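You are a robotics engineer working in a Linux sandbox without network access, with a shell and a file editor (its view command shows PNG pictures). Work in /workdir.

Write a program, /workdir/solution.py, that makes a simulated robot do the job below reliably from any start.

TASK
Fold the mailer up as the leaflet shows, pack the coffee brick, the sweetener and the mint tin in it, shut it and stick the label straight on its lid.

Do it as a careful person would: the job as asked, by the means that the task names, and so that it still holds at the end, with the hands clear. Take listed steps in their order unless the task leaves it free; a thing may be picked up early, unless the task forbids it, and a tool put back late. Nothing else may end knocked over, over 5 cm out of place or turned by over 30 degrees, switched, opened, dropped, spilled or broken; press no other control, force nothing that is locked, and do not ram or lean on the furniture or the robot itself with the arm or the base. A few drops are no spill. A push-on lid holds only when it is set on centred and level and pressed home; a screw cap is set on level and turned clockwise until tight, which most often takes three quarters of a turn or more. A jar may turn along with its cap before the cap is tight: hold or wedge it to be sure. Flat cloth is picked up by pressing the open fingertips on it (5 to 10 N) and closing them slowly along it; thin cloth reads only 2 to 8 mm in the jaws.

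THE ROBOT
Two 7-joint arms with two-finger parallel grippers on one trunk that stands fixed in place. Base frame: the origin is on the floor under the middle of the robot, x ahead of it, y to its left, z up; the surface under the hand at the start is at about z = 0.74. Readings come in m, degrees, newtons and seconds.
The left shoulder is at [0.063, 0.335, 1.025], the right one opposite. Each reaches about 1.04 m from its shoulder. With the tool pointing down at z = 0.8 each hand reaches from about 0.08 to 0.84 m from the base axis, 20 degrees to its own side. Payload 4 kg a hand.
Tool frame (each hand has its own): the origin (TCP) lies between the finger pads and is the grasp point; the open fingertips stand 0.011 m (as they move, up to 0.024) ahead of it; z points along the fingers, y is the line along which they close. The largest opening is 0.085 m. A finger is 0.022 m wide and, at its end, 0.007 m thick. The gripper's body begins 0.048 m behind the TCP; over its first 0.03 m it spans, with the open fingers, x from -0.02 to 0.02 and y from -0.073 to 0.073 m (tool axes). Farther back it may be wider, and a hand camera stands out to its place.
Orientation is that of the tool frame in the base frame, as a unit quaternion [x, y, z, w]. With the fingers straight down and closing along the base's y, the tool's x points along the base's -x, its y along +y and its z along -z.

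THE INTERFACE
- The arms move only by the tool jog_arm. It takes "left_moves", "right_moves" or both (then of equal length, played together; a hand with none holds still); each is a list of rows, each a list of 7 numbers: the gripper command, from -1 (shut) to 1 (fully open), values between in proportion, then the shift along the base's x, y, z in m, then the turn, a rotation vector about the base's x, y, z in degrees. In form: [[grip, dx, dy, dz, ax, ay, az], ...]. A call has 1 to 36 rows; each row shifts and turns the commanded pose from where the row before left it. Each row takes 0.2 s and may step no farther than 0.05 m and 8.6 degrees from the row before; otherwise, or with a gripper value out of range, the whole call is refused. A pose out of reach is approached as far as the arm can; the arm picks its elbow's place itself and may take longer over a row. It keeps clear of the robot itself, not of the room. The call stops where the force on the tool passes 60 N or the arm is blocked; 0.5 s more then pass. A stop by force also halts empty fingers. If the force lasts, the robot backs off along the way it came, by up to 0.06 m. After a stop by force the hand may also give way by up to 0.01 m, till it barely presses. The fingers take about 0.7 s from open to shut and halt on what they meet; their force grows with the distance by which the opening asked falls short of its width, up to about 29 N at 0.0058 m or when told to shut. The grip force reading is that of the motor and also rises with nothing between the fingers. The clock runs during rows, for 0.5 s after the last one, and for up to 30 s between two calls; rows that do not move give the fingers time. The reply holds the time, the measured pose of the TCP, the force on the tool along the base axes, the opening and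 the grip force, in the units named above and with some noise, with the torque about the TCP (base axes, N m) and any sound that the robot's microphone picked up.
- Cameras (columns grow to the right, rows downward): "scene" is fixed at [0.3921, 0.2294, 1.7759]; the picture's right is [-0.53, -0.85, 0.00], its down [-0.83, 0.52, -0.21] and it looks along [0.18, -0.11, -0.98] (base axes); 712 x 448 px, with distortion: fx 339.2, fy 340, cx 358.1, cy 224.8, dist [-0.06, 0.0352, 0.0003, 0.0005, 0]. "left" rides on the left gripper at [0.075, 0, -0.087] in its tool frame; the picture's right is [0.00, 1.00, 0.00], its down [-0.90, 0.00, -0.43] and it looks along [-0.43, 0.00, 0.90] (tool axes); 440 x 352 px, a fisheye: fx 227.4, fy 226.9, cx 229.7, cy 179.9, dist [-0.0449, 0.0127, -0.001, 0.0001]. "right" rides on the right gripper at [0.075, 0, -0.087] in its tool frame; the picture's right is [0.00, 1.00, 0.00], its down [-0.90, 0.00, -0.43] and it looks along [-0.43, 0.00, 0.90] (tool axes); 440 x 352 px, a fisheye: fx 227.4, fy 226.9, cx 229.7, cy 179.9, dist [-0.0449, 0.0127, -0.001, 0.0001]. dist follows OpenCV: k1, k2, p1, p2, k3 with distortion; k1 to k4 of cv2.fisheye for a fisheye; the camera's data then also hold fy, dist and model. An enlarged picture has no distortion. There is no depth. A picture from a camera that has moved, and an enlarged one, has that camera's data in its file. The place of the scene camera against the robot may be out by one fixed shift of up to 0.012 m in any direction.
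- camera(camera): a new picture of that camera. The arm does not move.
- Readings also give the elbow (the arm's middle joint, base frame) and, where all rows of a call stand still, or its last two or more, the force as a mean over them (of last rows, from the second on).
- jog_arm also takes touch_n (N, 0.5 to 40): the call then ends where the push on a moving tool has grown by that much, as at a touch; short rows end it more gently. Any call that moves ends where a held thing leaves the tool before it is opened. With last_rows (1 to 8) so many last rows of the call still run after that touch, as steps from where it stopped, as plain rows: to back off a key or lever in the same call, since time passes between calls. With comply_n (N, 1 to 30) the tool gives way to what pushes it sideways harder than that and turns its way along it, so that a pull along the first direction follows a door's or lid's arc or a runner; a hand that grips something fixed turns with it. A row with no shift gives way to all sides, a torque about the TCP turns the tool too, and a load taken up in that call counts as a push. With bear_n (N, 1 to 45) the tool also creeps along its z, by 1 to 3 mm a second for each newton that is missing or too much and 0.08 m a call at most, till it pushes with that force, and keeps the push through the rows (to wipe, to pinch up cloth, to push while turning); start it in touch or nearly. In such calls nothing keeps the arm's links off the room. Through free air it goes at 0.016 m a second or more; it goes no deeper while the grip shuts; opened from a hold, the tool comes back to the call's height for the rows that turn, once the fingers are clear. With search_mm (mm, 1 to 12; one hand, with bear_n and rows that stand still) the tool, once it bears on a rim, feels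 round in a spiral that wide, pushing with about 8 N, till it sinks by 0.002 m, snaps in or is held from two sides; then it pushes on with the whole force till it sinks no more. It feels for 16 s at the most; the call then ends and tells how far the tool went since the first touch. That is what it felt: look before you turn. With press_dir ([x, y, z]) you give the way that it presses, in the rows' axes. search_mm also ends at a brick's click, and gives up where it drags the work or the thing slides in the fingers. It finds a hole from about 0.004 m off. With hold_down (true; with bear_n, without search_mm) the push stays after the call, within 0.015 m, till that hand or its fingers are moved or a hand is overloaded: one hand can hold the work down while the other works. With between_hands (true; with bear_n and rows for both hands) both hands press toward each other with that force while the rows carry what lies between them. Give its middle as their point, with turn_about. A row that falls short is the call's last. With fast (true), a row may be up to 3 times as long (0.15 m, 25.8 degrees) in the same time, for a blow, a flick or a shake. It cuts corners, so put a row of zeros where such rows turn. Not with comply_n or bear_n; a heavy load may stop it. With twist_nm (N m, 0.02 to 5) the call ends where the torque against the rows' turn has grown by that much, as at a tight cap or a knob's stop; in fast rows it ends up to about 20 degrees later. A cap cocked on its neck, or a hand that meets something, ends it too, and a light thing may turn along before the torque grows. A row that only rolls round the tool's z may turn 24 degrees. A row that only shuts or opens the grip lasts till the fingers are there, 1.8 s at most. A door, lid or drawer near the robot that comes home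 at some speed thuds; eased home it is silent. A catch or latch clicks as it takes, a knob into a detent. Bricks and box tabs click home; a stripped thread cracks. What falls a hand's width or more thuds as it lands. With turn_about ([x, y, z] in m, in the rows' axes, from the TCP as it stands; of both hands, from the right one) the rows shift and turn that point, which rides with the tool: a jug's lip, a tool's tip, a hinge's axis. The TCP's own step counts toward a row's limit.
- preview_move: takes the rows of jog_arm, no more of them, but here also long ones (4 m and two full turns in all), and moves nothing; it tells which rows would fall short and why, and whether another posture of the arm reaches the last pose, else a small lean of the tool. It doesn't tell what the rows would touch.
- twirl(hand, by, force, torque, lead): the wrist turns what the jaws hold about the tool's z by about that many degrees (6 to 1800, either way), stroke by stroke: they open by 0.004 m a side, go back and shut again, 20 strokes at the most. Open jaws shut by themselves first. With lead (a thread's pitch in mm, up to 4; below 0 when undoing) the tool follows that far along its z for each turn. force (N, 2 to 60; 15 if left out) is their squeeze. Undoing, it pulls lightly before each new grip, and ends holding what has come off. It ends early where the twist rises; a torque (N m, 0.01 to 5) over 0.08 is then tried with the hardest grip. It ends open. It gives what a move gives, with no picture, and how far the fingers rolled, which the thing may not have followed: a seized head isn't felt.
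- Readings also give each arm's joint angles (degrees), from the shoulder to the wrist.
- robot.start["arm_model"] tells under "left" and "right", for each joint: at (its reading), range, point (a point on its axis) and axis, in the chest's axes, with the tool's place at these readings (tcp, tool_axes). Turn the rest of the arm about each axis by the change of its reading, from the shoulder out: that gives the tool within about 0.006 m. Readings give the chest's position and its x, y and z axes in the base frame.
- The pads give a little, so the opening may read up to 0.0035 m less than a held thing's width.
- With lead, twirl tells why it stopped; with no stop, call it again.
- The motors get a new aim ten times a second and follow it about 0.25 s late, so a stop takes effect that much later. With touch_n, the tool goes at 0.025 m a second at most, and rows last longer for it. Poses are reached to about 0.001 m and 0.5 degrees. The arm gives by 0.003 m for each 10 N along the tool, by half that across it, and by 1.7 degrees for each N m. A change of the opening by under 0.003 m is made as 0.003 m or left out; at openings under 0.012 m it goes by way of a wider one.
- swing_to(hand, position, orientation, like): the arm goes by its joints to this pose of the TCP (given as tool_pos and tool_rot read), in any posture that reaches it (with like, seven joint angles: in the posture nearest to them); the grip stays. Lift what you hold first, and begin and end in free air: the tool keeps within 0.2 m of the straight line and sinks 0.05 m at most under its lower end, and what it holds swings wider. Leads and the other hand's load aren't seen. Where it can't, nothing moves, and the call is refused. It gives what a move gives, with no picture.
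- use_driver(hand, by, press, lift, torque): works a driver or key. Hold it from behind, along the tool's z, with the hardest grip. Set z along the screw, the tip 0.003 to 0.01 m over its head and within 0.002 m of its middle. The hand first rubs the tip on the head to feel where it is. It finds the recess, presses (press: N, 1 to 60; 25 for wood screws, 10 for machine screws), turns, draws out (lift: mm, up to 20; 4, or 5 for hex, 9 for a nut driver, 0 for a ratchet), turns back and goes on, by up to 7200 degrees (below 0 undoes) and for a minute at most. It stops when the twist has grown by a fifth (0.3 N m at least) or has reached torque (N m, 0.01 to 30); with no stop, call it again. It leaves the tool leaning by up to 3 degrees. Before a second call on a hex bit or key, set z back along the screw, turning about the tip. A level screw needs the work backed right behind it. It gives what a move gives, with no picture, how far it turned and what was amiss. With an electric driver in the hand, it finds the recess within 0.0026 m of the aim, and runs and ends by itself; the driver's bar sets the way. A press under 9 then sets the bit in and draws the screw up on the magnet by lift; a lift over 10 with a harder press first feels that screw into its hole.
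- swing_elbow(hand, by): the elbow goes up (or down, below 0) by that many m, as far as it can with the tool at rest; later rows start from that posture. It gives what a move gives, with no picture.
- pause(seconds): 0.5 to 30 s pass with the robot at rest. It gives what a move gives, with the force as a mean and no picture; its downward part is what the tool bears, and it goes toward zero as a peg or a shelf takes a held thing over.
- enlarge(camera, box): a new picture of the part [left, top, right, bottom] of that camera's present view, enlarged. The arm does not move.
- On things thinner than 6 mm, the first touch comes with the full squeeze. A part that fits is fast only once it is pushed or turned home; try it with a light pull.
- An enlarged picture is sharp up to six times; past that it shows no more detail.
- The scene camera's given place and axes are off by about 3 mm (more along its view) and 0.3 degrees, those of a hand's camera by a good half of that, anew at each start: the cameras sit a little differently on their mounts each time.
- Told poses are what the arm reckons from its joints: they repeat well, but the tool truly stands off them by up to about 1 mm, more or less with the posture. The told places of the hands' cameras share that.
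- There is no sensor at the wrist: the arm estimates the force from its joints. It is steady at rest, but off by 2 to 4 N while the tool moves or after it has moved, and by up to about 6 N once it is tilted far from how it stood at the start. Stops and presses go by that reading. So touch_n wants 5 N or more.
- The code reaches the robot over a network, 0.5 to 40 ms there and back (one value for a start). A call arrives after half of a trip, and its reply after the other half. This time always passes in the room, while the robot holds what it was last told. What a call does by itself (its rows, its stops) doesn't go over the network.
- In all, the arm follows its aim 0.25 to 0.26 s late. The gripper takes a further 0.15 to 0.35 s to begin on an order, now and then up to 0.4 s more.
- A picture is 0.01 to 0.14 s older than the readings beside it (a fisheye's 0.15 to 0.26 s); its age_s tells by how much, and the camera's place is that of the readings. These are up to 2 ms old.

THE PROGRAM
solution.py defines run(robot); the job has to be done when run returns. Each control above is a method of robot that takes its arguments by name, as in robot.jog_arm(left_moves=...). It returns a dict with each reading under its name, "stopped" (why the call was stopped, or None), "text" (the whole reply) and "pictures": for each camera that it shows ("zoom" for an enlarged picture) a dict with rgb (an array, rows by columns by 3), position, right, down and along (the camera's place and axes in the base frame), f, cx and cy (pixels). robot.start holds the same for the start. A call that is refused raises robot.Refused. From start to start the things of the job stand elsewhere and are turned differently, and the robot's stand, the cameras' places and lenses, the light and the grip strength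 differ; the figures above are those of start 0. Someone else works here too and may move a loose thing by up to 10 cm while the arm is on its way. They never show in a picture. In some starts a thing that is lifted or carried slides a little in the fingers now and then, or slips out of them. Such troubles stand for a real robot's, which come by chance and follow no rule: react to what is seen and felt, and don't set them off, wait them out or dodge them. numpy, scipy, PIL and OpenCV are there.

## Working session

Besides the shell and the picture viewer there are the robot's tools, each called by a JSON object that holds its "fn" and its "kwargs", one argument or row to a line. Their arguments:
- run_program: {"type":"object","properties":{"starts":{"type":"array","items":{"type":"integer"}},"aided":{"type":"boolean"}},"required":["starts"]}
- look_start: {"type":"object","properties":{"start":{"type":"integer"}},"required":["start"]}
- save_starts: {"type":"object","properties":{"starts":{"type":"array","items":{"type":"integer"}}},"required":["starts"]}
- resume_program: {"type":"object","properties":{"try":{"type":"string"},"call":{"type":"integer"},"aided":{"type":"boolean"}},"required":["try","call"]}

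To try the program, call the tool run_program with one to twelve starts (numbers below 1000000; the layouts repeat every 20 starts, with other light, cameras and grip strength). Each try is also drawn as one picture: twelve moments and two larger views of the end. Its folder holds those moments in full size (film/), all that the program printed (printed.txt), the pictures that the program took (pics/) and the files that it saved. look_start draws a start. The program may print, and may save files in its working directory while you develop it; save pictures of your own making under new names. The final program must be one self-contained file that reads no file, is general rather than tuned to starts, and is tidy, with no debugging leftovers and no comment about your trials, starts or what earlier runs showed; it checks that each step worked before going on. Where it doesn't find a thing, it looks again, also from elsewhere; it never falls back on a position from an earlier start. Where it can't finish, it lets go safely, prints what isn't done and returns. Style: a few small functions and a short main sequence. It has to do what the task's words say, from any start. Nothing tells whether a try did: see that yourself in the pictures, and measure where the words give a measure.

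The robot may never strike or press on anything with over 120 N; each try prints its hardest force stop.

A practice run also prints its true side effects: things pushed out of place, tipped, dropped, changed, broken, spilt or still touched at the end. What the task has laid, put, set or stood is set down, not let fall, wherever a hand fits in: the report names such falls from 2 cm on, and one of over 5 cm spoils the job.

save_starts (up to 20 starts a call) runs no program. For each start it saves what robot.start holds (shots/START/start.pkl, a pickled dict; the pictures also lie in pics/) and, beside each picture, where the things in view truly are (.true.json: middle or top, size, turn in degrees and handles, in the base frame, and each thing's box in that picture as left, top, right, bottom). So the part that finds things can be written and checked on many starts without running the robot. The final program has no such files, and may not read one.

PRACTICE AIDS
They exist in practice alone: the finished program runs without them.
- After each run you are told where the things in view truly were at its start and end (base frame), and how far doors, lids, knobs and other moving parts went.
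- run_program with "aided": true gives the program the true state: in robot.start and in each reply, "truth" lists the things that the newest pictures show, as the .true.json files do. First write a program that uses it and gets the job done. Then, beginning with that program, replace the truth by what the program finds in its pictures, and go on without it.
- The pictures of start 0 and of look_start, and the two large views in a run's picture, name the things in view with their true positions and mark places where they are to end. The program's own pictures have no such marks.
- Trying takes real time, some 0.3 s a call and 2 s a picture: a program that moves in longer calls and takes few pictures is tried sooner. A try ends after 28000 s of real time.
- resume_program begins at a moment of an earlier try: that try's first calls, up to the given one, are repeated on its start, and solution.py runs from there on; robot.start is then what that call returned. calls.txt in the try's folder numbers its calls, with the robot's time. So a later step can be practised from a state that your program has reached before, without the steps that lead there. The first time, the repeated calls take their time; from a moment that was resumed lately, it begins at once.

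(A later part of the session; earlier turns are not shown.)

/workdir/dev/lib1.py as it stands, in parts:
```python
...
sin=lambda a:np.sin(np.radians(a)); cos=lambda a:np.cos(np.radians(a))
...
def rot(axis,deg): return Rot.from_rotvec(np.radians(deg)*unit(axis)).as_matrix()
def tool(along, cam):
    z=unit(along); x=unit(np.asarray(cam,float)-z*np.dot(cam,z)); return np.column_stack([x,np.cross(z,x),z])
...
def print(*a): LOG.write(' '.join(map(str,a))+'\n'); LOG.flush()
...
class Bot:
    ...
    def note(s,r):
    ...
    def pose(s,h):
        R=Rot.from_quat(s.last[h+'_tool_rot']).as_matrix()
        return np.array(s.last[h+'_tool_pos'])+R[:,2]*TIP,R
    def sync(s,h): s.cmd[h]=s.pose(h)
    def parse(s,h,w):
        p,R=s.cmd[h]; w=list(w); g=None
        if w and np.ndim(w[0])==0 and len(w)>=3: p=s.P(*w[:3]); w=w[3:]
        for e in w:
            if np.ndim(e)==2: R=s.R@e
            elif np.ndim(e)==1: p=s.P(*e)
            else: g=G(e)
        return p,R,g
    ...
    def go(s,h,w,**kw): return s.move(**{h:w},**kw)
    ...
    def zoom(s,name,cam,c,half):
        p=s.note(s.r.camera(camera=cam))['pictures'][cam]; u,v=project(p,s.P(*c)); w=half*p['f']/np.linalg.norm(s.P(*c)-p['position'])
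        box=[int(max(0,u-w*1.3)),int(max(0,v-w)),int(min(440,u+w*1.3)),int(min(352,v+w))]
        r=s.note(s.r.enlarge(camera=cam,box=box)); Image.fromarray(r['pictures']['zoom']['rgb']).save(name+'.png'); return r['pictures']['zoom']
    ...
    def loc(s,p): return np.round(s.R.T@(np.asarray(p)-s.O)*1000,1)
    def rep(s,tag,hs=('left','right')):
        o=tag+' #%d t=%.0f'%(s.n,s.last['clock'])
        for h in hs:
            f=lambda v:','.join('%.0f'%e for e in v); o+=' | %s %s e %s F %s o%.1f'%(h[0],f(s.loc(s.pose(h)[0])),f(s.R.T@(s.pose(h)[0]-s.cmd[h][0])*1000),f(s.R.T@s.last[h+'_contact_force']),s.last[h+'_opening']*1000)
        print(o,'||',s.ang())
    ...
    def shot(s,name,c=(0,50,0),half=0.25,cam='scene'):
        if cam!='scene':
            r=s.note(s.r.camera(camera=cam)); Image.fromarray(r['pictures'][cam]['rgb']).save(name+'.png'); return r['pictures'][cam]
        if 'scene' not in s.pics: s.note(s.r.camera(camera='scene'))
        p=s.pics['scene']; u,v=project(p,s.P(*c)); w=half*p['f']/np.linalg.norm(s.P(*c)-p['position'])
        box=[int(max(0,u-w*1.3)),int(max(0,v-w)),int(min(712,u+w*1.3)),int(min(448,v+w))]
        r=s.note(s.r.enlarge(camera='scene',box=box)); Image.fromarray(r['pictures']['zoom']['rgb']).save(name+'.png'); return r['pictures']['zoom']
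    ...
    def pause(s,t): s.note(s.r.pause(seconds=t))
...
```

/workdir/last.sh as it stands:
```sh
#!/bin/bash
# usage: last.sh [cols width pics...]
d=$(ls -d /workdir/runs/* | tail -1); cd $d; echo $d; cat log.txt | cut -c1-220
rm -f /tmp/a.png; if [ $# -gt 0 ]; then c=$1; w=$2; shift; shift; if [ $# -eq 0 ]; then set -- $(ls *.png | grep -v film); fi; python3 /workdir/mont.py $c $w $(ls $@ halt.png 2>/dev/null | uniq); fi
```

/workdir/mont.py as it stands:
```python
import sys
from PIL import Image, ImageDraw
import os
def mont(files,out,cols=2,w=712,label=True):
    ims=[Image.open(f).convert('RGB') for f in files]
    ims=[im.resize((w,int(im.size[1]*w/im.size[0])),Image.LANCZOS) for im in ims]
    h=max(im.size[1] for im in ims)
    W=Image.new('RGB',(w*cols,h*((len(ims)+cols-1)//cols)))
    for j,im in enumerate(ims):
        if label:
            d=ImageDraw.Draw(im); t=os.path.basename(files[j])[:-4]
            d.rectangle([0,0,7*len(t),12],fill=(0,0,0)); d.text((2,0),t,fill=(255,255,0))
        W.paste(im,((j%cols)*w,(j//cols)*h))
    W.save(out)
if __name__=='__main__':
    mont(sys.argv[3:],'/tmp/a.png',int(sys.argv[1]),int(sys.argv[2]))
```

{"fn": "resume_program", "kwargs": {
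  "try": "066_start2",
  "call": 414,
  "aided": true
}}

```text
start 2: the program ran to its end; ended at 924 s after 21 calls; force stops 0; side effects: parcel label feed is still touched; picture: runs/067_start2/film.png
truly, at the start (base frame, m): mailer middle [0.445, -0.063, 0.741], turned -80.0 degrees; coffee brick middle [0.381, 0.233, 0.751], turned -73.0 degrees; mailer inside top [0.449, -0.063, 0.743], turned -80.0 degrees; sweetener middle [0.478, 0.256, 0.75], turned 18.0 degrees; mint tin middle [0.58, 0.189, 0.75], turned -108.0 degrees; label middle [0.611, -0.319, 0.815], turned -100.0 degrees; mailer right outer wall middle [0.469, -0.199, 0.741], turned to 0.0 degrees (shut 90.0, open 0.0); mailer right wall top middle [0.476, -0.236, 0.741], turned to 0.0 degrees (shut 90.0, open 0.0); mailer right back ear middle [0.566, -0.174, 0.741], turned to 0.0 degrees (shut 90.0, open 0.0); mailer right inner wall middle [0.483, -0.273, 0.741], turned to 0.0 degrees (shut 90.0, open 0.0); mailer right front ear middle [0.37, -0.209, 0.741], turned to -0.0 degrees (shut 90.0, open 0.0); label feeder middle [0.646, -0.325, 0.777], turned -100.0 degrees; mailer left back ear middle [0.52, 0.082, 0.741], turned to 0.0 degrees (shut 90.0, open 0.0); mailer left inner wall middle [0.407, 0.146, 0.741], turned to 0.0 degrees (shut 90.0, open 0.0); mailer back wall middle [0.544, -0.045, 0.741], turned to -0.0 degrees (shut 90.0, open 0.0); mailer left lid wing middle [0.622, 0.089, 0.741], turned to 0.0 degrees (shut 90.0, open 0.0)
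truly, at the end (base frame, m): label middle [0.606, -0.31, 0.815], turned -100.0 degrees; label feeder middle [0.641, -0.322, 0.777], turned -100.0 degrees; mailer right wall top middle [0.496, -0.101, 0.811], turned to 90.4 degrees (shut 90.0, open 0.0); mailer right outer wall middle [0.496, -0.105, 0.776], turned to 89.6 degrees (shut 90.0, open 0.0); pod tier middle [0.66, -0.55, 0.755], turned -90.0 degrees; mailer right lid wing middle [0.497, -0.093, 0.782], turned to 89.2 degrees (shut 90.0, open 0.0); green coffee capsule middle [0.53, -0.52, 0.762], turned -23.0 degrees; purple coffee capsule middle [0.445, -0.52, 0.762], turned -90.0 degrees; purple coffee capsule middle [0.53, -0.605, 0.762], turned 4.0 degrees; mailer lid middle [0.497, -0.001, 0.808], turned to 90.9 degrees (shut 90.0, open 0.0); mailer back wall middle [0.562, -0.001, 0.776], turned to 91.1 degrees (shut 90.0, open 0.0); mailer tuck flap middle [0.433, -0.001, 0.775], turned to 88.8 degrees (shut 90.0, open 0.0); mailer front wall middle [0.43, -0.001, 0.776], turned to 89.3 degrees (shut 90.0, open 0.0); green coffee capsule middle [0.445, -0.605, 0.762], turned 71.0 degrees; pod tower base middle [0.595, -0.725, 0.799], turned -90.0 degrees; mailer left wall top middle [0.496, 0.099, 0.811], turned to 85.7 degrees (shut 90.0, open 0.0)
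truly, parts that move: mailer right outer wall turns from 90 (shut) to 0 (open) degrees: 0 at the start, 0 to 89.6 on the way, 89.6 at the end; mailer right wall top turns from 90 (shut) to 0 (open) degrees: 0 at the start, 0 to 90.4 on the way, 90.4 at the end; mailer right back ear turns from 90 (shut) to 0 (open) degrees: 0 at the start, 0 to 0 on the way, 0 at the end; mailer right inner wall turns from 90 (shut) to 0 (open) degrees: 0 at the start, 0 to 0 on the way, 0 at the end; mailer right front ear turns from 90 (shut) to 0 (open) degrees: -0 at the start, -0 to -0 on the way, -0 at the end; mailer left back ear turns from 90 (shut) to 0 (open) degrees: 0 at the start, 0 to 0 on the way, 0 at the end; mailer left inner wall turns from 90 (shut) to 0 (open) degrees: 0 at the start, 0 to 93.7 on the way, 93.7 at the end; mailer back wall turns from 90 (shut) to 0 (open) degrees: -0 at the start, -0 to 91.1 on the way, 91.1 at the end
```

```bash
cd /workdir; ./last.sh 2 560 z0.png z1.png z2.png z3.png
```

```text
/workdir/runs/067_start2
{'name': 'label', 'centre': [0.611, -0.312, 0.819], 'size': [0.095, 0.095, 0.0], 'yaw': -100.0, 'tilt': 0, 'foot_top_z': [0.815, 0.824]}
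pull #6 t=912 | l -1,-36,80 e -1,5,-2 F -3,13,-5 o0.4 ||  
    label [-6.9 -1.2 79. ] -100.0 0 [0.815, 0.824] feeder [-1.2 35.3 37. ]
pull #8 t=914 | l -2,-38,80 e -2,9,-3 F 1,21,-7 o0.4 ||  
    label [-6.9 -1.2 79. ] -100.0 0 [0.815, 0.824] feeder [-1.  34.4 37. ]
pull #10 t=915 | l -3,-46,83 e -3,9,-3 F -1,19,-6 o0.4 ||  
    label [-7.5 -3.4 80. ] -100.0 0 [0.815, 0.824] feeder [-0.8 33.4 37. ]
pull #12 t=917 | l -3,-46,86 e -3,6,-9 F -1,19,-12 o1.2 ||  
    label [-7.5 -3.4 81. ] -100.0 0 [0.815, 0.828] feeder [-0.8 33.4 37. ]
   STOP stopped in row 8 (left hand): the held thing left the tool; the commanded pose is now the 
pull #15 t=921 | l 0,-68,109 e 0,0,-1 F -2,2,2 o0.0 ||  
    label [-8.  -6.5 75. ] -100.0 0 [0.815, 0.816] feeder [-2.3 30.1 37. ]
pull #17 t=924 | l -0,-82,135 e -0,1,1 F -2,3,1 o0.0 ||  
    label [-8.  -6.5 75. ] -100.0 0 [0.815, 0.815] feeder [-2.3 30.1 37. ]
```

View /tmp/a.png

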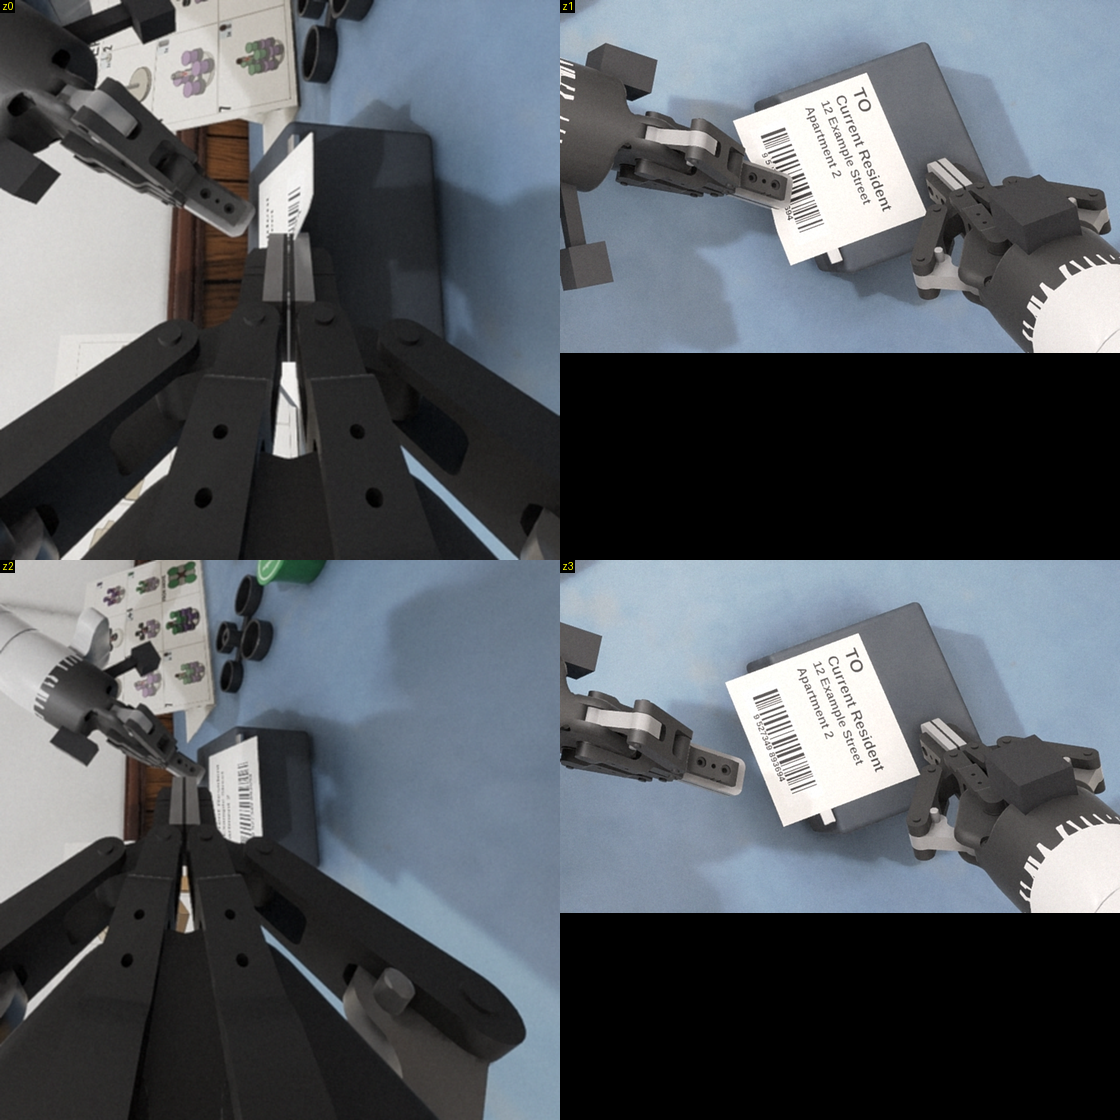

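```bash
cd /workdir; cat > dev/e7.py <<'EOF'
def LR(beta,a):
    f=np.array([0,cos(beta),-sin(beta)]); return tool(cos(a)*f+sin(a)*X,(cos(a)*X-sin(a)*f)*np.sign(a))
def at(beta,s,yf=-15.8,x=0,n=0,z=75,a=35): return (x,yf-s*cos(beta)+n*sin(beta),z+s*sin(beta)+n*cos(beta),LR(beta,a))
def lab(b,n=None):
    b.note(b.r.camera(camera='left')); t=b.T['label']; f=b.T.get('label feeder'); print('    label',b.loc(t['centre']),t['yaw'],t['tilt'],t['foot_top_z'],'feeder',f and b.loc(f['centre']))
def main(b):
    b.only=('x',); h='left'; B=15; b.note(b.r.camera(camera=h)); b.O=np.array([0.611,-0.319,0.74]); b.R=rot(Z,-100)
    b.grip[h]=-1; b.sync(h); b.cmd[h]=b.parse(h,at(B,16))[:2]
    lab(b); b.shot('z0',c=(0,0,75),half=0.09)
    for nm,w in (('+x',at(B,16,x=9)),('-x',at(B,16,x=-9)),('tw+',at(B,16,a=45)),('tw-',at(B,16,a=25)),('push',at(B,10)),('pull',at(B,22)),('up',at(B,16,n=7)),('dn',at(B,16,n=-4))):
        b.go(h,w,speed=0.02,wait=10); b.rep(nm,[h]); lab(b); b.go(h,at(B,16),speed=0.02)
    b.go(h,at(B,18)); 
    for i in range(3): b.pause(10); b.rep('p',[h]); lab(b)
    b.go(h,at(B,22))
    for i in range(10): b.pause(3); b.rep('p',[h]); lab(b)
    b.shot('z1',c=(0,0,75),half=0.09)
EOF
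cat dev/lib1.py dev/s1.py dev/e7.py > solution.py
```

```text
(no output)
```

{"fn": "resume_program", "kwargs": {
  "try": "066_start2",
  "call": 393,
  "aided": true
}}

```text
start 2: the program ran to its end; ended at 917 s after 57 calls; force stops 0; side effects: parcel label feed is still touched; parcel label is still touched; picture: runs/068_start2/film.png
truly, at the start (base frame, m): mailer middle [0.445, -0.063, 0.741], turned -80.0 degrees; coffee brick middle [0.381, 0.233, 0.751], turned -73.0 degrees; mailer inside top [0.449, -0.063, 0.743], turned -80.0 degrees; sweetener middle [0.478, 0.256, 0.75], turned 18.0 degrees; mint tin middle [0.58, 0.189, 0.75], turned -108.0 degrees; label middle [0.611, -0.319, 0.815], turned -100.0 degrees; mailer right outer wall middle [0.469, -0.199, 0.741], turned to 0.0 degrees (shut 90.0, open 0.0); mailer right wall top middle [0.476, -0.236, 0.741], turned to 0.0 degrees (shut 90.0, open 0.0); mailer right back ear middle [0.566, -0.174, 0.741], turned to 0.0 degrees (shut 90.0, open 0.0); mailer right inner wall middle [0.483, -0.273, 0.741], turned to 0.0 degrees (shut 90.0, open 0.0); mailer right front ear middle [0.37, -0.209, 0.741], turned to -0.0 degrees (shut 90.0, open 0.0); label feeder middle [0.646, -0.325, 0.777], turned -100.0 degrees; mailer left back ear middle [0.52, 0.082, 0.741], turned to 0.0 degrees (shut 90.0, open 0.0); mailer left inner wall middle [0.407, 0.146, 0.741], turned to 0.0 degrees (shut 90.0, open 0.0); mailer back wall middle [0.544, -0.045, 0.741], turned to -0.0 degrees (shut 90.0, open 0.0); mailer left lid wing middle [0.622, 0.089, 0.741], turned to 0.0 degrees (shut 90.0, open 0.0)
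truly, at the end (base frame, m): label middle [0.608, -0.315, 0.819], turned -100.0 degrees; label feeder middle [0.646, -0.324, 0.777], turned -100.0 degrees; mailer right wall top middle [0.496, -0.101, 0.811], turned to 90.4 degrees (shut 90.0, open 0.0); mailer right outer wall middle [0.496, -0.105, 0.776], turned to 89.6 degrees (shut 90.0, open 0.0); pod tier middle [0.66, -0.55, 0.755], turned -90.0 degrees; mailer right lid wing middle [0.497, -0.093, 0.782], turned to 89.2 degrees (shut 90.0, open 0.0); green coffee capsule middle [0.53, -0.52, 0.762], turned -23.0 degrees; purple coffee capsule middle [0.445, -0.52, 0.762], turned -90.0 degrees; purple coffee capsule middle [0.53, -0.605, 0.762], turned 4.0 degrees; mailer back wall middle [0.562, -0.001, 0.776], turned to 91.1 degrees (shut 90.0, open 0.0); mailer lid middle [0.497, -0.001, 0.808], turned to 90.9 degrees (shut 90.0, open 0.0); mailer tuck flap middle [0.433, -0.001, 0.775], turned to 88.8 degrees (shut 90.0, open 0.0); mailer front wall middle [0.43, -0.001, 0.776], turned to 89.3 degrees (shut 90.0, open 0.0); green coffee capsule middle [0.445, -0.605, 0.762], turned 71.0 degrees; pod tower base middle [0.595, -0.725, 0.799], turned -90.0 degrees; mailer leaflet middle [0.954, -0.08, 0.873], turned -93.0 degrees
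truly, parts that move: mailer right outer wall turns from 90 (shut) to 0 (open) degrees: 0 at the start, 0 to 89.6 on the way, 89.6 at the end; mailer right wall top turns from 90 (shut) to 0 (open) degrees: 0 at the start, 0 to 90.4 on the way, 90.4 at the end; mailer right back ear turns from 90 (shut) to 0 (open) degrees: 0 at the start, 0 to 0 on the way, 0 at the end; mailer right inner wall turns from 90 (shut) to 0 (open) degrees: 0 at the start, 0 to 0 on the way, 0 at the end; mailer right front ear turns from 90 (shut) to 0 (open) degrees: -0 at the start, -0 to -0 on the way, -0 at the end; mailer left back ear turns from 90 (shut) to 0 (open) degrees: 0 at the start, 0 to 0 on the way, 0 at the end; mailer left inner wall turns from 90 (shut) to 0 (open) degrees: 0 at the start, 0 to 93.7 on the way, 93.7 at the end; mailer back wall turns from 90 (shut) to 0 (open) degrees: -0 at the start, -0 to 91.1 on the way, 91.1 at the end
```

```bash
cd /workdir; ./last.sh 2 640 z0.png z1.png
```

```text
/workdir/runs/068_start2
    label [ 0.  0. 79.] -100.0 0 [0.814, 0.824] feeder [-0.2 35.5 37. ]
+x #5 t=820 | l 0,-31,79 e -9,-0,0 F -15,-8,7 o0.4 ||  
    label [ 0.  0. 79.] -100.0 0 [0.814, 0.824] feeder [-0.2 35.5 37. ]
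-x #8 t=824 | l 0,-32,80 e 9,-1,1 F 12,8,2 o0.4 ||  
    label [ 0.  0. 79.] -100.0 0 [0.814, 0.824] feeder [-0.2 35.5 37. ]
tw+ #11 t=828 | l 1,-32,79 e 1,-1,0 F 0,1,4 o0.4 ||  
    label [ 0.  0. 79.] -100.0 0 [0.814, 0.824] feeder [-0.2 35.5 37. ]
tw- #14 t=832 | l 0,-32,79 e 0,-0,0 F -1,-1,2 o0.4 ||  
    label [ 0.  0. 79.] -100.0 0 [0.814, 0.824] feeder [-0.2 35.5 37. ]
push #17 t=836 | l 1,-32,80 e 1,-6,2 F -4,-11,6 o0.4 ||  
    label [ 0.  0. 79.] -100.0 0 [0.814, 0.824] feeder [-0.2 35.5 37. ]
pull #20 t=840 | l 1,-32,80 e 1,5,-1 F 4,9,-1 o0.4 ||  
    label [ 0.  0. 79.] -100.0 0 [0.814, 0.824] feeder [-0.2 35.5 37. ]
up #23 t=844 | l 1,-32,80 e 1,-2,-6 F 3,0,-3 o0.4 ||  
    label [ 0.  0. 79.] -100.0 0 [0.814, 0.825] feeder [-0.2 35.5 37. ]
dn #26 t=848 | l 1,-32,79 e 1,0,4 F -0,-1,6 o0.4 ||  
    label [ 0.  0. 79.] -100.0 0 [0.814, 0.824] feeder [-0.2 35.5 37. ]
p #30 t=860 | l 2,-32,80 e 2,1,0 F 3,3,1 o0.4 ||  
    label [-1.  -0.2 79. ] -100.0 0 [0.814, 0.824] feeder [-0.2 35.5 37. ]
p #32 t=870 | l 2,-32,80 e 2,1,0 F 4,3,1 o0.4 ||  
    label [-1.  -0.2 79. ] -100.0 0 [0.814, 0.824] feeder [-0.2 35.5 37. ]
p #34 t=881 | l 1,-32,80 e 1,1,0 F 3,3,1 o0.4 ||  
    label [-1.  -0.2 79. ] -100.0 0 [0.814, 0.824] feeder [-1.2 35.3 37. ]
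p #37 t=885 | l 1,-32,80 e 1,5,-1 F 6,9,-0 o0.4 ||  
    label [-1.  -0.2 79. ] -100.0 0 [0.814, 0.824] feeder [-1.2 35.3 37. ]
p #39 t=888 | l 1,-33,80 e 1,4,-1 F 7,9,-1 o0.4 ||  
    label [-1.  -0.2 79. ] -100.0 0 [0.814, 0.825] feeder [-1.2 35.3 37. ]
p #41 t=892 | l -3,-34,80 e -3,3,-1 F -3,1,3 o0.4 ||  
    label [-5.7 -2.  79. ] -100.0 1 [0.815, 0.824] feeder [-1.2 35.3 37. ]
p #43 t=896 | l -1,-37,80 e -1,0,-1 F -5,3,1 o0.4 ||  
    label [-3.4 -3.6 79. ] -101.0 0 [0.815, 0.824] feeder [-1.2 35.3 37. ]
p #45 t=899 | l -1,-37,80 e -1,0,-1 F -5,3,0 o0.4 ||  
    label [-3.4 -3.6 79. ] -101.0 0 [0.815, 0.824] feeder [-1.2 35.3 37. ]
p #47 t=903 | l -1,-37,80 e -1,0,-1 F -4,3,0 o0.4 ||  
    label [-3.4 -3.6 79. ] -101.0 0 [0.815, 0.824] feeder [-1.2 35.3 37. ]
p #49 t=906 | l -1,-36,80 e -1,1,-1 F -5,3,0 o0.4 ||  
    label [-3.4 -3.6 79. ] -100.0 0 [0.815, 0.824] feeder [-1.2 35.3 37. ]
p #51 t=910 | l -1,-36,80 e -1,1,-1 F -5,3,0 o0.4 ||  
    label [-3.4 -3.6 79. ] -100.0 0 [0.815, 0.824] feeder [-1.2 35.3 37. ]
p #53 t=913 | l -1,-36,80 e -1,1,-1 F -6,3,1 o0.4 ||  
    label [-3.4 -3.6 79. ] -100.0 0 [0.815, 0.824] feeder [-1.2 35.3 37. ]
p #55 t=917 | l -1,-36,80 e -1,1,-1 F -5,3,0 o0.4 ||  
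    label [-3.4 -3.6 79. ] -100.0 0 [0.815, 0.824] feeder [-1.2 35.3 37. ]
```

View /tmp/a.png

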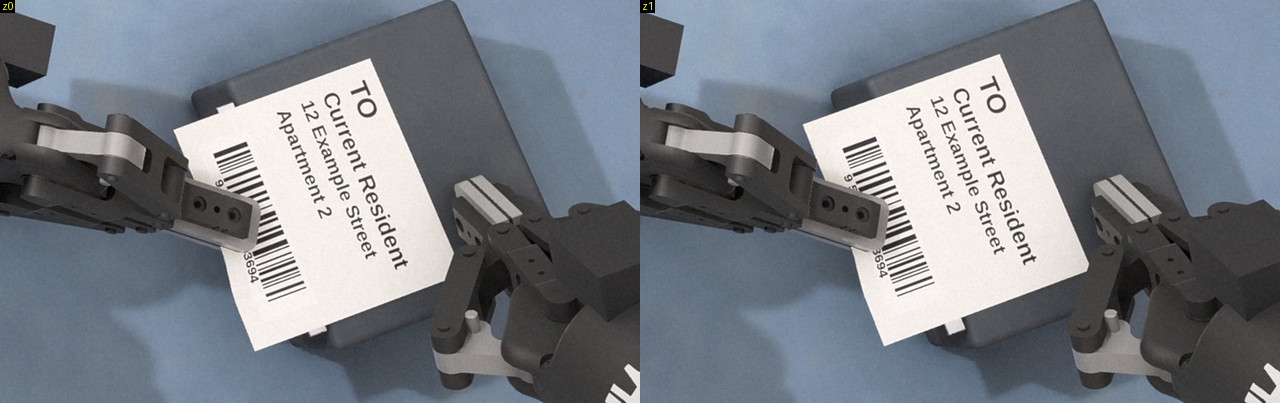

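```bash
cd /workdir; cat > dev/e7.py <<'EOF'
def LR(beta,a):
    f=np.array([0,cos(beta),-sin(beta)]); return tool(cos(a)*f+sin(a)*X,(cos(a)*X-sin(a)*f)*np.sign(a))
def at(beta,s,yf=-15.8,x=0,n=0,z=75,a=35): return (x,yf-s*cos(beta)+n*sin(beta),z+s*sin(beta)+n*cos(beta),LR(beta,a))
def lab(b,n=None):
    b.note(b.r.camera(camera='left')); t=b.T['label']; f=b.T.get('label feeder'); print('    label',b.loc(t['centre']),t['yaw'],t['tilt'],t['foot_top_z'],'feeder',f and b.loc(f['centre']))
def main(b):
    b.only=('x',); h='left'; B=15; b.note(b.r.camera(camera=h)); b.O=np.array([0.611,-0.319,0.74]); b.R=rot(Z,-100)
    b.grip[h]=-1; b.sync(h); b.cmd[h]=b.parse(h,at(B,16))[:2]
    lab(b); b.rep('0',[h]); B=30
    b.go(h,at(B,16),speed=0.02,wait=2); b.rep('0',[h])
    for i in range(12):
        b.go(h,(),wait=25,bear_n=12,press_dir=list(b.R@[0,-cos(B),sin(B)])); b.rep('p',[h]); lab(b)
        if b.loc(b.pose(h)[0])[1]<-60: break
    b.shot('z1',c=(0,0,75),half=0.12); b.zoom('z0',h,(0,-10,75),0.07)
EOF
cat dev/lib1.py dev/s1.py dev/e7.py > solution.py
```

```text
(no output)
```

{"fn": "resume_program", "kwargs": {
  "try": "066_start2",
  "call": 393,
  "aided": true
}}

```text
start 2: the program ran to its end; ended at 887 s after 31 calls; force stops 0; side effects: parcel label feed is still touched; parcel label is still touched; picture: runs/069_start2/film.png
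truly, at the start (base frame, m): mailer middle [0.445, -0.063, 0.741], turned -80.0 degrees; coffee brick middle [0.381, 0.233, 0.751], turned -73.0 degrees; mailer inside top [0.449, -0.063, 0.743], turned -80.0 degrees; sweetener middle [0.478, 0.256, 0.75], turned 18.0 degrees; mint tin middle [0.58, 0.189, 0.75], turned -108.0 degrees; label middle [0.611, -0.319, 0.815], turned -100.0 degrees; mailer right outer wall middle [0.469, -0.199, 0.741], turned to 0.0 degrees (shut 90.0, open 0.0); mailer right wall top middle [0.476, -0.236, 0.741], turned to 0.0 degrees (shut 90.0, open 0.0); mailer right back ear middle [0.566, -0.174, 0.741], turned to 0.0 degrees (shut 90.0, open 0.0); mailer right inner wall middle [0.483, -0.273, 0.741], turned to 0.0 degrees (shut 90.0, open 0.0); mailer right front ear middle [0.37, -0.209, 0.741], turned to -0.0 degrees (shut 90.0, open 0.0); label feeder middle [0.646, -0.325, 0.777], turned -100.0 degrees; mailer left back ear middle [0.52, 0.082, 0.741], turned to 0.0 degrees (shut 90.0, open 0.0); mailer left inner wall middle [0.407, 0.146, 0.741], turned to 0.0 degrees (shut 90.0, open 0.0); mailer back wall middle [0.544, -0.045, 0.741], turned to -0.0 degrees (shut 90.0, open 0.0); mailer left lid wing middle [0.622, 0.089, 0.741], turned to 0.0 degrees (shut 90.0, open 0.0)
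truly, at the end (base frame, m): label middle [0.61, -0.319, 0.823], turned -100.0 degrees; label feeder middle [0.645, -0.324, 0.777], turned -100.0 degrees; mailer right wall top middle [0.496, -0.101, 0.811], turned to 90.4 degrees (shut 90.0, open 0.0); mailer right outer wall middle [0.496, -0.105, 0.776], turned to 89.6 degrees (shut 90.0, open 0.0); pod tier middle [0.66, -0.55, 0.755], turned -90.0 degrees; mailer right lid wing middle [0.497, -0.093, 0.782], turned to 89.2 degrees (shut 90.0, open 0.0); green coffee capsule middle [0.53, -0.52, 0.762], turned -23.0 degrees; purple coffee capsule middle [0.445, -0.52, 0.762], turned -90.0 degrees; purple coffee capsule middle [0.53, -0.605, 0.762], turned 4.0 degrees; mailer back wall middle [0.562, -0.001, 0.776], turned to 91.1 degrees (shut 90.0, open 0.0); mailer lid middle [0.497, -0.001, 0.808], turned to 90.9 degrees (shut 90.0, open 0.0); mailer tuck flap middle [0.433, -0.001, 0.775], turned to 88.8 degrees (shut 90.0, open 0.0); mailer front wall middle [0.43, -0.001, 0.776], turned to 89.3 degrees (shut 90.0, open 0.0); green coffee capsule middle [0.445, -0.605, 0.762], turned 71.0 degrees; pod tower base middle [0.595, -0.725, 0.799], turned -90.0 degrees; mailer left inner wall middle [0.496, 0.095, 0.777], turned to 93.7 degrees (shut 90.0, open 0.0)
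truly, parts that move: mailer right outer wall turns from 90 (shut) to 0 (open) degrees: 0 at the start, 0 to 89.6 on the way, 89.6 at the end; mailer right wall top turns from 90 (shut) to 0 (open) degrees: 0 at the start, 0 to 90.4 on the way, 90.4 at the end; mailer right back ear turns from 90 (shut) to 0 (open) degrees: 0 at the start, 0 to 0 on the way, 0 at the end; mailer right inner wall turns from 90 (shut) to 0 (open) degrees: 0 at the start, 0 to 0 on the way, 0 at the end; mailer right front ear turns from 90 (shut) to 0 (open) degrees: -0 at the start, -0 to -0 on the way, -0 at the end; mailer left back ear turns from 90 (shut) to 0 (open) degrees: 0 at the start, 0 to 0 on the way, 0 at the end; mailer left inner wall turns from 90 (shut) to 0 (open) degrees: 0 at the start, 0 to 93.7 on the way, 93.7 at the end; mailer back wall turns from 90 (shut) to 0 (open) degrees: -0 at the start, -0 to 91.1 on the way, 91.1 at the end
```

```bash
cd /workdir; ./last.sh 2 640 z0.png z1.png
```

```text
/workdir/runs/069_start2
    label [ 0.  0. 79.] -100.0 0 [0.814, 0.824] feeder [-0.2 35.5 37. ]
0 #3 t=816 | l 0,-32,80 e 0,-0,0 F -2,-1,3 o0.4 ||  
0 #4 t=818 | l 0,-30,83 e 0,-1,0 F -2,-0,2 o0.4 ||  
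p #5 t=823 | l -0,-31,83 e 0,0,0 F 2,11,-3 o0.4 ||  
    label [ 0.  0. 83.] -100.0 0 [0.814, 0.832] feeder [-0.2 35.5 37. ]
p #7 t=829 | l -1,-31,84 e 0,0,0 F 2,11,-4 o0.4 ||  
    label [ 0.  0. 83.] -100.0 0 [0.814, 0.832] feeder [ 0.  34.5 37. ]
p #9 t=835 | l -1,-31,84 e 0,0,0 F 3,11,-4 o0.4 ||  
    label [ 0.2 -1.  83. ] -100.0 0 [0.814, 0.832] feeder [ 0.  34.5 37. ]
p #11 t=841 | l -2,-31,84 e 0,0,0 F 2,13,-4 o0.4 ||  
    label [ 0.2 -1.  83. ] -100.0 0 [0.814, 0.832] feeder [ 0.  34.5 37. ]
p #13 t=846 | l -3,-31,84 e 0,0,0 F 1,11,-3 o0.4 ||  
    label [ 0.2 -1.  83. ] -100.0 0 [0.814, 0.832] feeder [ 0.  34.5 37. ]
p #15 t=852 | l -4,-31,84 e 0,0,0 F 0,13,-4 o0.4 ||  
    label [-0.8 -1.2 83. ] -100.0 0 [0.814, 0.832] feeder [ 0.  34.5 37. ]
p #17 t=858 | l -5,-31,84 e 0,0,0 F -2,11,-3 o0.4 ||  
    label [-0.8 -1.2 83. ] -100.0 0 [0.814, 0.832] feeder [-1.  34.4 37. ]
p #19 t=864 | l -7,-31,84 e 0,0,0 F -3,12,-4 o0.4 ||  
    label [-0.8 -1.2 83. ] -100.0 0 [0.814, 0.832] feeder [-1.  34.4 37. ]
p #21 t=869 | l -8,-32,84 e 0,0,0 F -4,12,-3 o0.4 ||  
    label [-0.8 -1.2 83. ] -100.0 0 [0.814, 0.832] feeder [-1.  34.4 37. ]
p #23 t=875 | l -8,-32,84 e 0,0,0 F -5,11,-3 o0.4 ||  
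    label [ 0.2 -1.  83. ] -100.0 0 [0.814, 0.832] feeder [-1.  34.4 37. ]
p #25 t=881 | l -9,-32,84 e 0,0,0 F -4,12,-4 o0.4 ||  
    label [ 0.2 -1.  83. ] -100.0 0 [0.814, 0.832] feeder [-1.  34.4 37. ]
p #27 t=887 | l -9,-32,84 e 0,0,0 F -4,12,-4 o0.4 ||  
    label [ 0.2 -1.  83. ] -100.0 0 [0.814, 0.832] feeder [-1.  34.4 37. ]
```

```bash
cd /workdir; cat > dev/e7h.py <<'EOF'
def LR(beta,a):
    f=np.array([0,cos(beta),-sin(beta)]); return tool(cos(a)*f+sin(a)*X,(cos(a)*X-sin(a)*f)*np.sign(a))
def at(beta,s,yf=-15.8,x=0,n=0,z=75,a=35): return (x,yf-s*cos(beta)+n*sin(beta),z+s*sin(beta)+n*cos(beta),LR(beta,a))
def lab(b,tag=''):
    b.note(b.r.camera(camera='left')); t=b.T['label']; f=b.T.get('label feeder'); h='left'; s=lambda v:','.join('%.0f'%e for e in v)
    print(tag,'t=%.0f'%b.last['clock'],'tip',s(b.loc(b.pose(h)[0])),'F',s(b.R.T@b.last[h+'_contact_force']),'o%.1f'%(b.last[h+'_opening']*1000),'label',s(b.loc(t['centre'])),t['yaw'],t['tilt'],t['foot_top_z'],'feeder',f and s(b.loc(f['centre'])))
def init(b):
    b.only=('x',); h='left'; b.note(b.r.camera(camera=h)); b.O=np.array([0.611,-0.319,0.74]); b.R=rot(Z,-100)
    b.grip[h]=-1; b.sync(h); b.cmd[h]=b.parse(h,at(15,16))[:2]
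EOF
cat > dev/e7.py <<'EOF'
def main(b):
    init(b); h='left'; B=15
    for i in range(5): b.pause(20); lab(b,'idle')
    b.go(h,at(B,22))
    for i in range(8): b.pause(5); lab(b,'pull')
    b.go(h,at(B,22,x=-4))
    for i in range(6): b.pause(5); lab(b,'pullx')
EOF
cat dev/lib1.py dev/s1.py dev/e7h.py dev/e7.py > solution.py
```

```text
(no output)
```

{"fn": "resume_program", "kwargs": {
  "try": "066_start2",
  "call": 393,
  "aided": true
}}

```text
start 2: the program ran to its end; ended at 998 s after 42 calls; force stops 0; side effects: parcel label feed is still touched; parcel label is still touched; picture: runs/070_start2/film.png
truly, at the start (base frame, m): mailer middle [0.445, -0.063, 0.741], turned -80.0 degrees; coffee brick middle [0.381, 0.233, 0.751], turned -73.0 degrees; mailer inside top [0.449, -0.063, 0.743], turned -80.0 degrees; sweetener middle [0.478, 0.256, 0.75], turned 18.0 degrees; mint tin middle [0.58, 0.189, 0.75], turned -108.0 degrees; label middle [0.611, -0.319, 0.815], turned -100.0 degrees; mailer right outer wall middle [0.469, -0.199, 0.741], turned to 0.0 degrees (shut 90.0, open 0.0); mailer right wall top middle [0.476, -0.236, 0.741], turned to 0.0 degrees (shut 90.0, open 0.0); mailer right back ear middle [0.566, -0.174, 0.741], turned to 0.0 degrees (shut 90.0, open 0.0); mailer right inner wall middle [0.483, -0.273, 0.741], turned to 0.0 degrees (shut 90.0, open 0.0); mailer right front ear middle [0.37, -0.209, 0.741], turned to -0.0 degrees (shut 90.0, open 0.0); label feeder middle [0.646, -0.325, 0.777], turned -100.0 degrees; mailer left back ear middle [0.52, 0.082, 0.741], turned to 0.0 degrees (shut 90.0, open 0.0); mailer left inner wall middle [0.407, 0.146, 0.741], turned to 0.0 degrees (shut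 90.0, open 0.0); mailer back wall middle [0.544, -0.045, 0.741], turned to -0.0 degrees (shut 90.0, open 0.0); mailer left lid wing middle [0.622, 0.089, 0.741], turned to 0.0 degrees (shut 90.0, open 0.0)
truly, at the end (base frame, m): label middle [0.617, -0.305, 0.819], turned -101.0 degrees; label feeder middle [0.646, -0.323, 0.777], turned -101.0 degrees; mailer right wall top middle [0.496, -0.101, 0.811], turned to 90.4 degrees (shut 90.0, open 0.0); mailer right outer wall middle [0.496, -0.105, 0.776], turned to 89.6 degrees (shut 90.0, open 0.0); mailer right lid wing middle [0.497, -0.093, 0.782], turned to 89.2 degrees (shut 90.0, open 0.0); pod tier middle [0.66, -0.55, 0.755], turned -90.0 degrees; green coffee capsule middle [0.53, -0.52, 0.762], turned -23.0 degrees; purple coffee capsule middle [0.445, -0.52, 0.762], turned -90.0 degrees; purple coffee capsule middle [0.53, -0.605, 0.762], turned 4.0 degrees; mailer back wall middle [0.562, -0.001, 0.776], turned to 91.1 degrees (shut 90.0, open 0.0); mailer lid middle [0.497, -0.001, 0.808], turned to 90.9 degrees (shut 90.0, open 0.0); mailer tuck flap middle [0.433, -0.001, 0.775], turned to 88.8 degrees (shut 90.0, open 0.0); mailer front wall middle [0.43, -0.001, 0.776], turned to 89.3 degrees (shut 90.0, open 0.0); green coffee capsule middle [0.445, -0.605, 0.762], turned 71.0 degrees; pod tower base middle [0.595, -0.725, 0.799], turned -90.0 degrees; mailer left inner wall middle [0.496, 0.095, 0.777], turned to 93.7 degrees (shut 90.0, open 0.0)
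truly, parts that move: mailer right outer wall turns from 90 (shut) to 0 (open) degrees: 0 at the start, 0 to 89.6 on the way, 89.6 at the end; mailer right wall top turns from 90 (shut) to 0 (open) degrees: 0 at the start, 0 to 90.4 on the way, 90.4 at the end; mailer right back ear turns from 90 (shut) to 0 (open) degrees: 0 at the start, 0 to 0 on the way, 0 at the end; mailer right inner wall turns from 90 (shut) to 0 (open) degrees: 0 at the start, 0 to 0 on the way, 0 at the end; mailer right front ear turns from 90 (shut) to 0 (open) degrees: -0 at the start, -0 to -0 on the way, -0 at the end; mailer left back ear turns from 90 (shut) to 0 (open) degrees: 0 at the start, 0 to 0 on the way, 0 at the end; mailer left inner wall turns from 90 (shut) to 0 (open) degrees: 0 at the start, 0 to 93.7 on the way, 93.7 at the end; mailer back wall turns from 90 (shut) to 0 (open) degrees: -0 at the start, -0 to 91.1 on the way, 91.1 at the end
```

```bash
cd /workdir; ./last.sh
```

```text
/workdir/runs/070_start2
idle t=837 tip 2,-33,80 F 1,-1,3 o0.4 label 0,0,79 -100.0 0 [0.814, 0.824] feeder -0,36,37
idle t=857 tip 4,-33,80 F 5,1,2 o0.4 label -1,-0,79 -100.0 0 [0.814, 0.824] feeder -0,36,37
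idle t=878 tip 6,-34,80 F 5,0,2 o0.4 label -1,-0,79 -101.0 0 [0.814, 0.824] feeder -1,35,37
idle t=898 tip 5,-35,80 F 3,-2,4 o0.4 label -1,-0,79 -101.0 0 [0.814, 0.824] feeder -1,35,37
idle t=919 tip 5,-35,80 F 3,-2,4 o0.4 label -2,-0,79 -101.0 0 [0.814, 0.824] feeder -1,35,37
pull t=925 tip 5,-35,81 F 7,7,0 o0.4 label -2,-0,79 -101.0 0 [0.814, 0.824] feeder -1,35,37
pull t=931 tip 5,-36,81 F 8,7,0 o0.4 label -2,-0,79 -101.0 0 [0.814, 0.824] feeder -1,35,37
pull t=936 tip 5,-36,81 F 7,6,1 o0.4 label -2,-0,79 -101.0 0 [0.814, 0.824] feeder -1,35,37
pull t=942 tip 5,-36,81 F 7,6,1 o0.4 label -2,-0,79 -101.0 0 [0.814, 0.824] feeder -1,35,37
pull t=948 tip 5,-37,81 F 7,4,1 o0.4 label -2,-0,79 -101.0 0 [0.814, 0.824] feeder -2,35,37
pull t=953 tip 5,-37,81 F 7,4,1 o0.4 label -2,-0,79 -101.0 0 [0.814, 0.824] feeder -2,35,37
pull t=959 tip 5,-38,81 F 6,4,1 o0.4 label -3,-0,79 -101.0 0 [0.814, 0.824] feeder -2,35,37
pull t=964 tip 5,-38,81 F 7,3,1 o0.4 label -3,-0,79 -101.0 0 [0.814, 0.824] feeder -2,35,37
pullx t=970 tip 5,-39,82 F 12,5,0 o0.4 label -3,-0,79 -101.0 0 [0.814, 0.824] feeder -2,35,37
pullx t=976 tip 5,-40,82 F 11,5,0 o0.4 label -3,-0,79 -101.0 0 [0.814, 0.824] feeder -2,35,37
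pullx t=982 tip 5,-40,82 F 10,3,1 o0.4 label -3,-0,79 -101.0 0 [0.814, 0.824] feeder -2,35,37
pullx t=987 tip -6,-36,81 F -4,3,3 o0.4 label -15,4,79 -101.0 0 [0.815, 0.823] feeder -2,35,37
pullx t=993 tip -6,-36,81 F -4,3,3 o0.4 label -15,4,79 -101.0 0 [0.815, 0.823] feeder -2,35,37
pullx t=998 tip -6,-36,81 F -3,3,2 o0.4 label -15,4,79 -101.0 0 [0.815, 0.823] feeder -2,35,37
```

```bash
cd /workdir; cat > dev/e7.py <<'EOF'
def main(b):
    init(b); h='left'; B=15
    for x in (-4,-8,-11,-14,-17,-20,-23):
        b.go(h,at(B,16,x=x,n=3),speed=0.02)
        for i in range(2): b.pause(2); lab(b,'x%d'%x)
        if abs(b.loc(b.T['label']['centre'])[0]-b.loc(b.T['label feeder']['centre'])[0])>3: break
    b.go(h,at(B,22,x=x,n=20),speed=0.05); lab(b,'up')
    b.go(h,at(B,42,x=x,n=50),speed=0.05); lab(b,'up')
    b.shot('z1',c=(0,0,75),half=0.12); b.zoom('z0',h,(0,-10,105),0.1)
EOF
cat dev/lib1.py dev/s1.py dev/e7h.py dev/e7.py > solution.py
```

```text
(no output)
```

{"fn": "resume_program", "kwargs": {
  "try": "066_start2",
  "call": 393,
  "aided": true
}}

```text
start 2: the program ran to its end; ended at 843 s after 26 calls; force stops 0; side effects: parcel label feed is still touched; parcel label is still touched; picture: runs/071_start2/film.png
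truly, at the start (base frame, m): mailer middle [0.445, -0.063, 0.741], turned -80.0 degrees; coffee brick middle [0.381, 0.233, 0.751], turned -73.0 degrees; mailer inside top [0.449, -0.063, 0.743], turned -80.0 degrees; sweetener middle [0.478, 0.256, 0.75], turned 18.0 degrees; mint tin middle [0.58, 0.189, 0.75], turned -108.0 degrees; label middle [0.611, -0.319, 0.815], turned -100.0 degrees; mailer right outer wall middle [0.469, -0.199, 0.741], turned to 0.0 degrees (shut 90.0, open 0.0); mailer right wall top middle [0.476, -0.236, 0.741], turned to 0.0 degrees (shut 90.0, open 0.0); mailer right back ear middle [0.566, -0.174, 0.741], turned to 0.0 degrees (shut 90.0, open 0.0); mailer right inner wall middle [0.483, -0.273, 0.741], turned to 0.0 degrees (shut 90.0, open 0.0); mailer right front ear middle [0.37, -0.209, 0.741], turned to -0.0 degrees (shut 90.0, open 0.0); label feeder middle [0.646, -0.325, 0.777], turned -100.0 degrees; mailer left back ear middle [0.52, 0.082, 0.741], turned to 0.0 degrees (shut 90.0, open 0.0); mailer left inner wall middle [0.407, 0.146, 0.741], turned to 0.0 degrees (shut 90.0, open 0.0); mailer back wall middle [0.544, -0.045, 0.741], turned to -0.0 degrees (shut 90.0, open 0.0); mailer left lid wing middle [0.622, 0.089, 0.741], turned to 0.0 degrees (shut 90.0, open 0.0)
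truly, at the end (base frame, m): label middle [0.614, -0.299, 0.821], turned -102.0 degrees; label feeder middle [0.643, -0.32, 0.777], turned -103.0 degrees; mailer right wall top middle [0.496, -0.101, 0.811], turned to 90.4 degrees (shut 90.0, open 0.0); mailer right outer wall middle [0.496, -0.105, 0.776], turned to 89.6 degrees (shut 90.0, open 0.0); mailer right lid wing middle [0.497, -0.093, 0.782], turned to 89.2 degrees (shut 90.0, open 0.0); pod tier middle [0.66, -0.55, 0.755], turned -90.0 degrees; green coffee capsule middle [0.53, -0.52, 0.762], turned -23.0 degrees; mailer back wall middle [0.562, -0.001, 0.776], turned to 91.1 degrees (shut 90.0, open 0.0); purple coffee capsule middle [0.445, -0.52, 0.762], turned -90.0 degrees; mailer lid middle [0.497, -0.001, 0.808], turned to 90.9 degrees (shut 90.0, open 0.0); purple coffee capsule middle [0.53, -0.605, 0.762], turned 4.0 degrees; mailer tuck flap middle [0.433, -0.001, 0.775], turned to 88.8 degrees (shut 90.0, open 0.0); mailer front wall middle [0.43, -0.001, 0.776], turned to 89.3 degrees (shut 90.0, open 0.0); mailer left inner wall middle [0.496, 0.095, 0.777], turned to 93.7 degrees (shut 90.0, open 0.0); mailer left wall top middle [0.496, 0.099, 0.811], turned to 85.7 degrees (shut 90.0, open 0.0); pod tower base middle [0.595, -0.725, 0.799], turned -90.0 degrees
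truly, parts that move: mailer right outer wall turns from 90 (shut) to 0 (open) degrees: 0 at the start, 0 to 89.6 on the way, 89.6 at the end; mailer right wall top turns from 90 (shut) to 0 (open) degrees: 0 at the start, 0 to 90.4 on the way, 90.4 at the end; mailer right back ear turns from 90 (shut) to 0 (open) degrees: 0 at the start, 0 to 0 on the way, 0 at the end; mailer right inner wall turns from 90 (shut) to 0 (open) degrees: 0 at the start, 0 to 0 on the way, 0 at the end; mailer right front ear turns from 90 (shut) to 0 (open) degrees: -0 at the start, -0 to -0 on the way, -0 at the end; mailer left back ear turns from 90 (shut) to 0 (open) degrees: 0 at the start, 0 to 0 on the way, 0 at the end; mailer left inner wall turns from 90 (shut) to 0 (open) degrees: 0 at the start, 0 to 93.7 on the way, 93.7 at the end; mailer back wall turns from 90 (shut) to 0 (open) degrees: -0 at the start, -0 to 91.1 on the way, 91.1 at the end
```

```bash
cd /workdir; ./last.sh 2 640 z0.png z1.png
```

```text
/workdir/runs/071_start2
x-4 t=820 tip 1,-32,80 F 5,3,-1 o0.4 label 0,0,79 -100.0 0 [0.814, 0.824] feeder -0,36,37
x-4 t=822 tip 1,-32,80 F 5,3,-1 o0.4 label 0,0,79 -100.0 0 [0.814, 0.824] feeder -0,36,37
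x-8 t=826 tip 1,-33,80 F 11,5,-3 o0.4 label 0,0,79 -100.0 0 [0.814, 0.825] feeder -0,36,37
x-8 t=828 tip 1,-33,80 F 9,4,-2 o0.4 label -1,-0,79 -100.0 0 [0.814, 0.825] feeder -0,36,37
x-11 t=831 tip 1,-34,80 F 13,5,-2 o0.4 label -1,-0,79 -100.0 0 [0.814, 0.825] feeder -0,36,37
x-11 t=834 tip 0,-34,80 F 10,3,-1 o0.4 label -1,-0,79 -100.0 0 [0.814, 0.825] feeder -1,35,37
x-14 t=837 tip -14,-31,81 F -2,1,0 o0.4 label -15,4,80 -100.0 2 [0.815, 0.825] feeder -1,35,37
x-14 t=840 tip -14,-31,80 F -1,0,-4 o0.4 label -15,2,80 -100.0 0 [0.815, 0.824] feeder -1,35,37
up t=841 tip -14,-31,82 F 8,12,-16 o1.2 label -15,2,80 -100.0 0 [0.815, 0.826] feeder -1,35,37
   STOP stopped in row 4 (left hand): the arm was blocked; the commanded pose is now the measured 
HALT #25 t=843 | l -23,-38,83 e 0,0,0 F -3,-1,-4 o1.2 | r 17,57,82 e -3,-6,0 F 1,-2,4 o0.0 ||  
```

```bash
cd /workdir; cat >> dev/e7h.py <<'EOF'
def tug(b,h,B,d,wait=3,speed=0.04,s=16,x=0):
    p0=b.loc(b.pose(h)[0]); w=at(B,s,x=x); q=np.add(w[:3],d); b.go(h,tuple(q),speed=speed,wait=wait)
    p=b.loc(b.pose(h)[0]); f=b.R.T@b.last[h+'_contact_force']; free=np.linalg.norm(p-p0)>0.6*np.linalg.norm(q-p0)
    print('tug',d,'t=%.0f'%b.last['clock'],p,f,'o%.1f'%(b.last[h+'_opening']*1000),free)
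    if free: b.go(h,(q[0],q[1]-10,q[2]+50),speed=0.15); lab(b,'up')
    else: b.go(h,w,speed=0.06)
    return free
EOF
cat > dev/e7.py <<'EOF'
def main(b):
    init(b); h='left'; B=15
    for d in ((13,0,4),(13,0,4),(13,0,4),(0,8,4),(0,8,4),(-13,0,4),(-13,0,4),(-13,0,4),(-15,0,4),(-15,0,4),(15,0,4)):
        if tug(b,h,B,d): break
    b.shot('z1',c=(0,0,75),half=0.15); b.zoom('z0',h,(0,-10,125),0.1)
EOF
cat dev/lib1.py dev/s1.py dev/e7h.py dev/e7.py > solution.py
```

```text
(no output)
```

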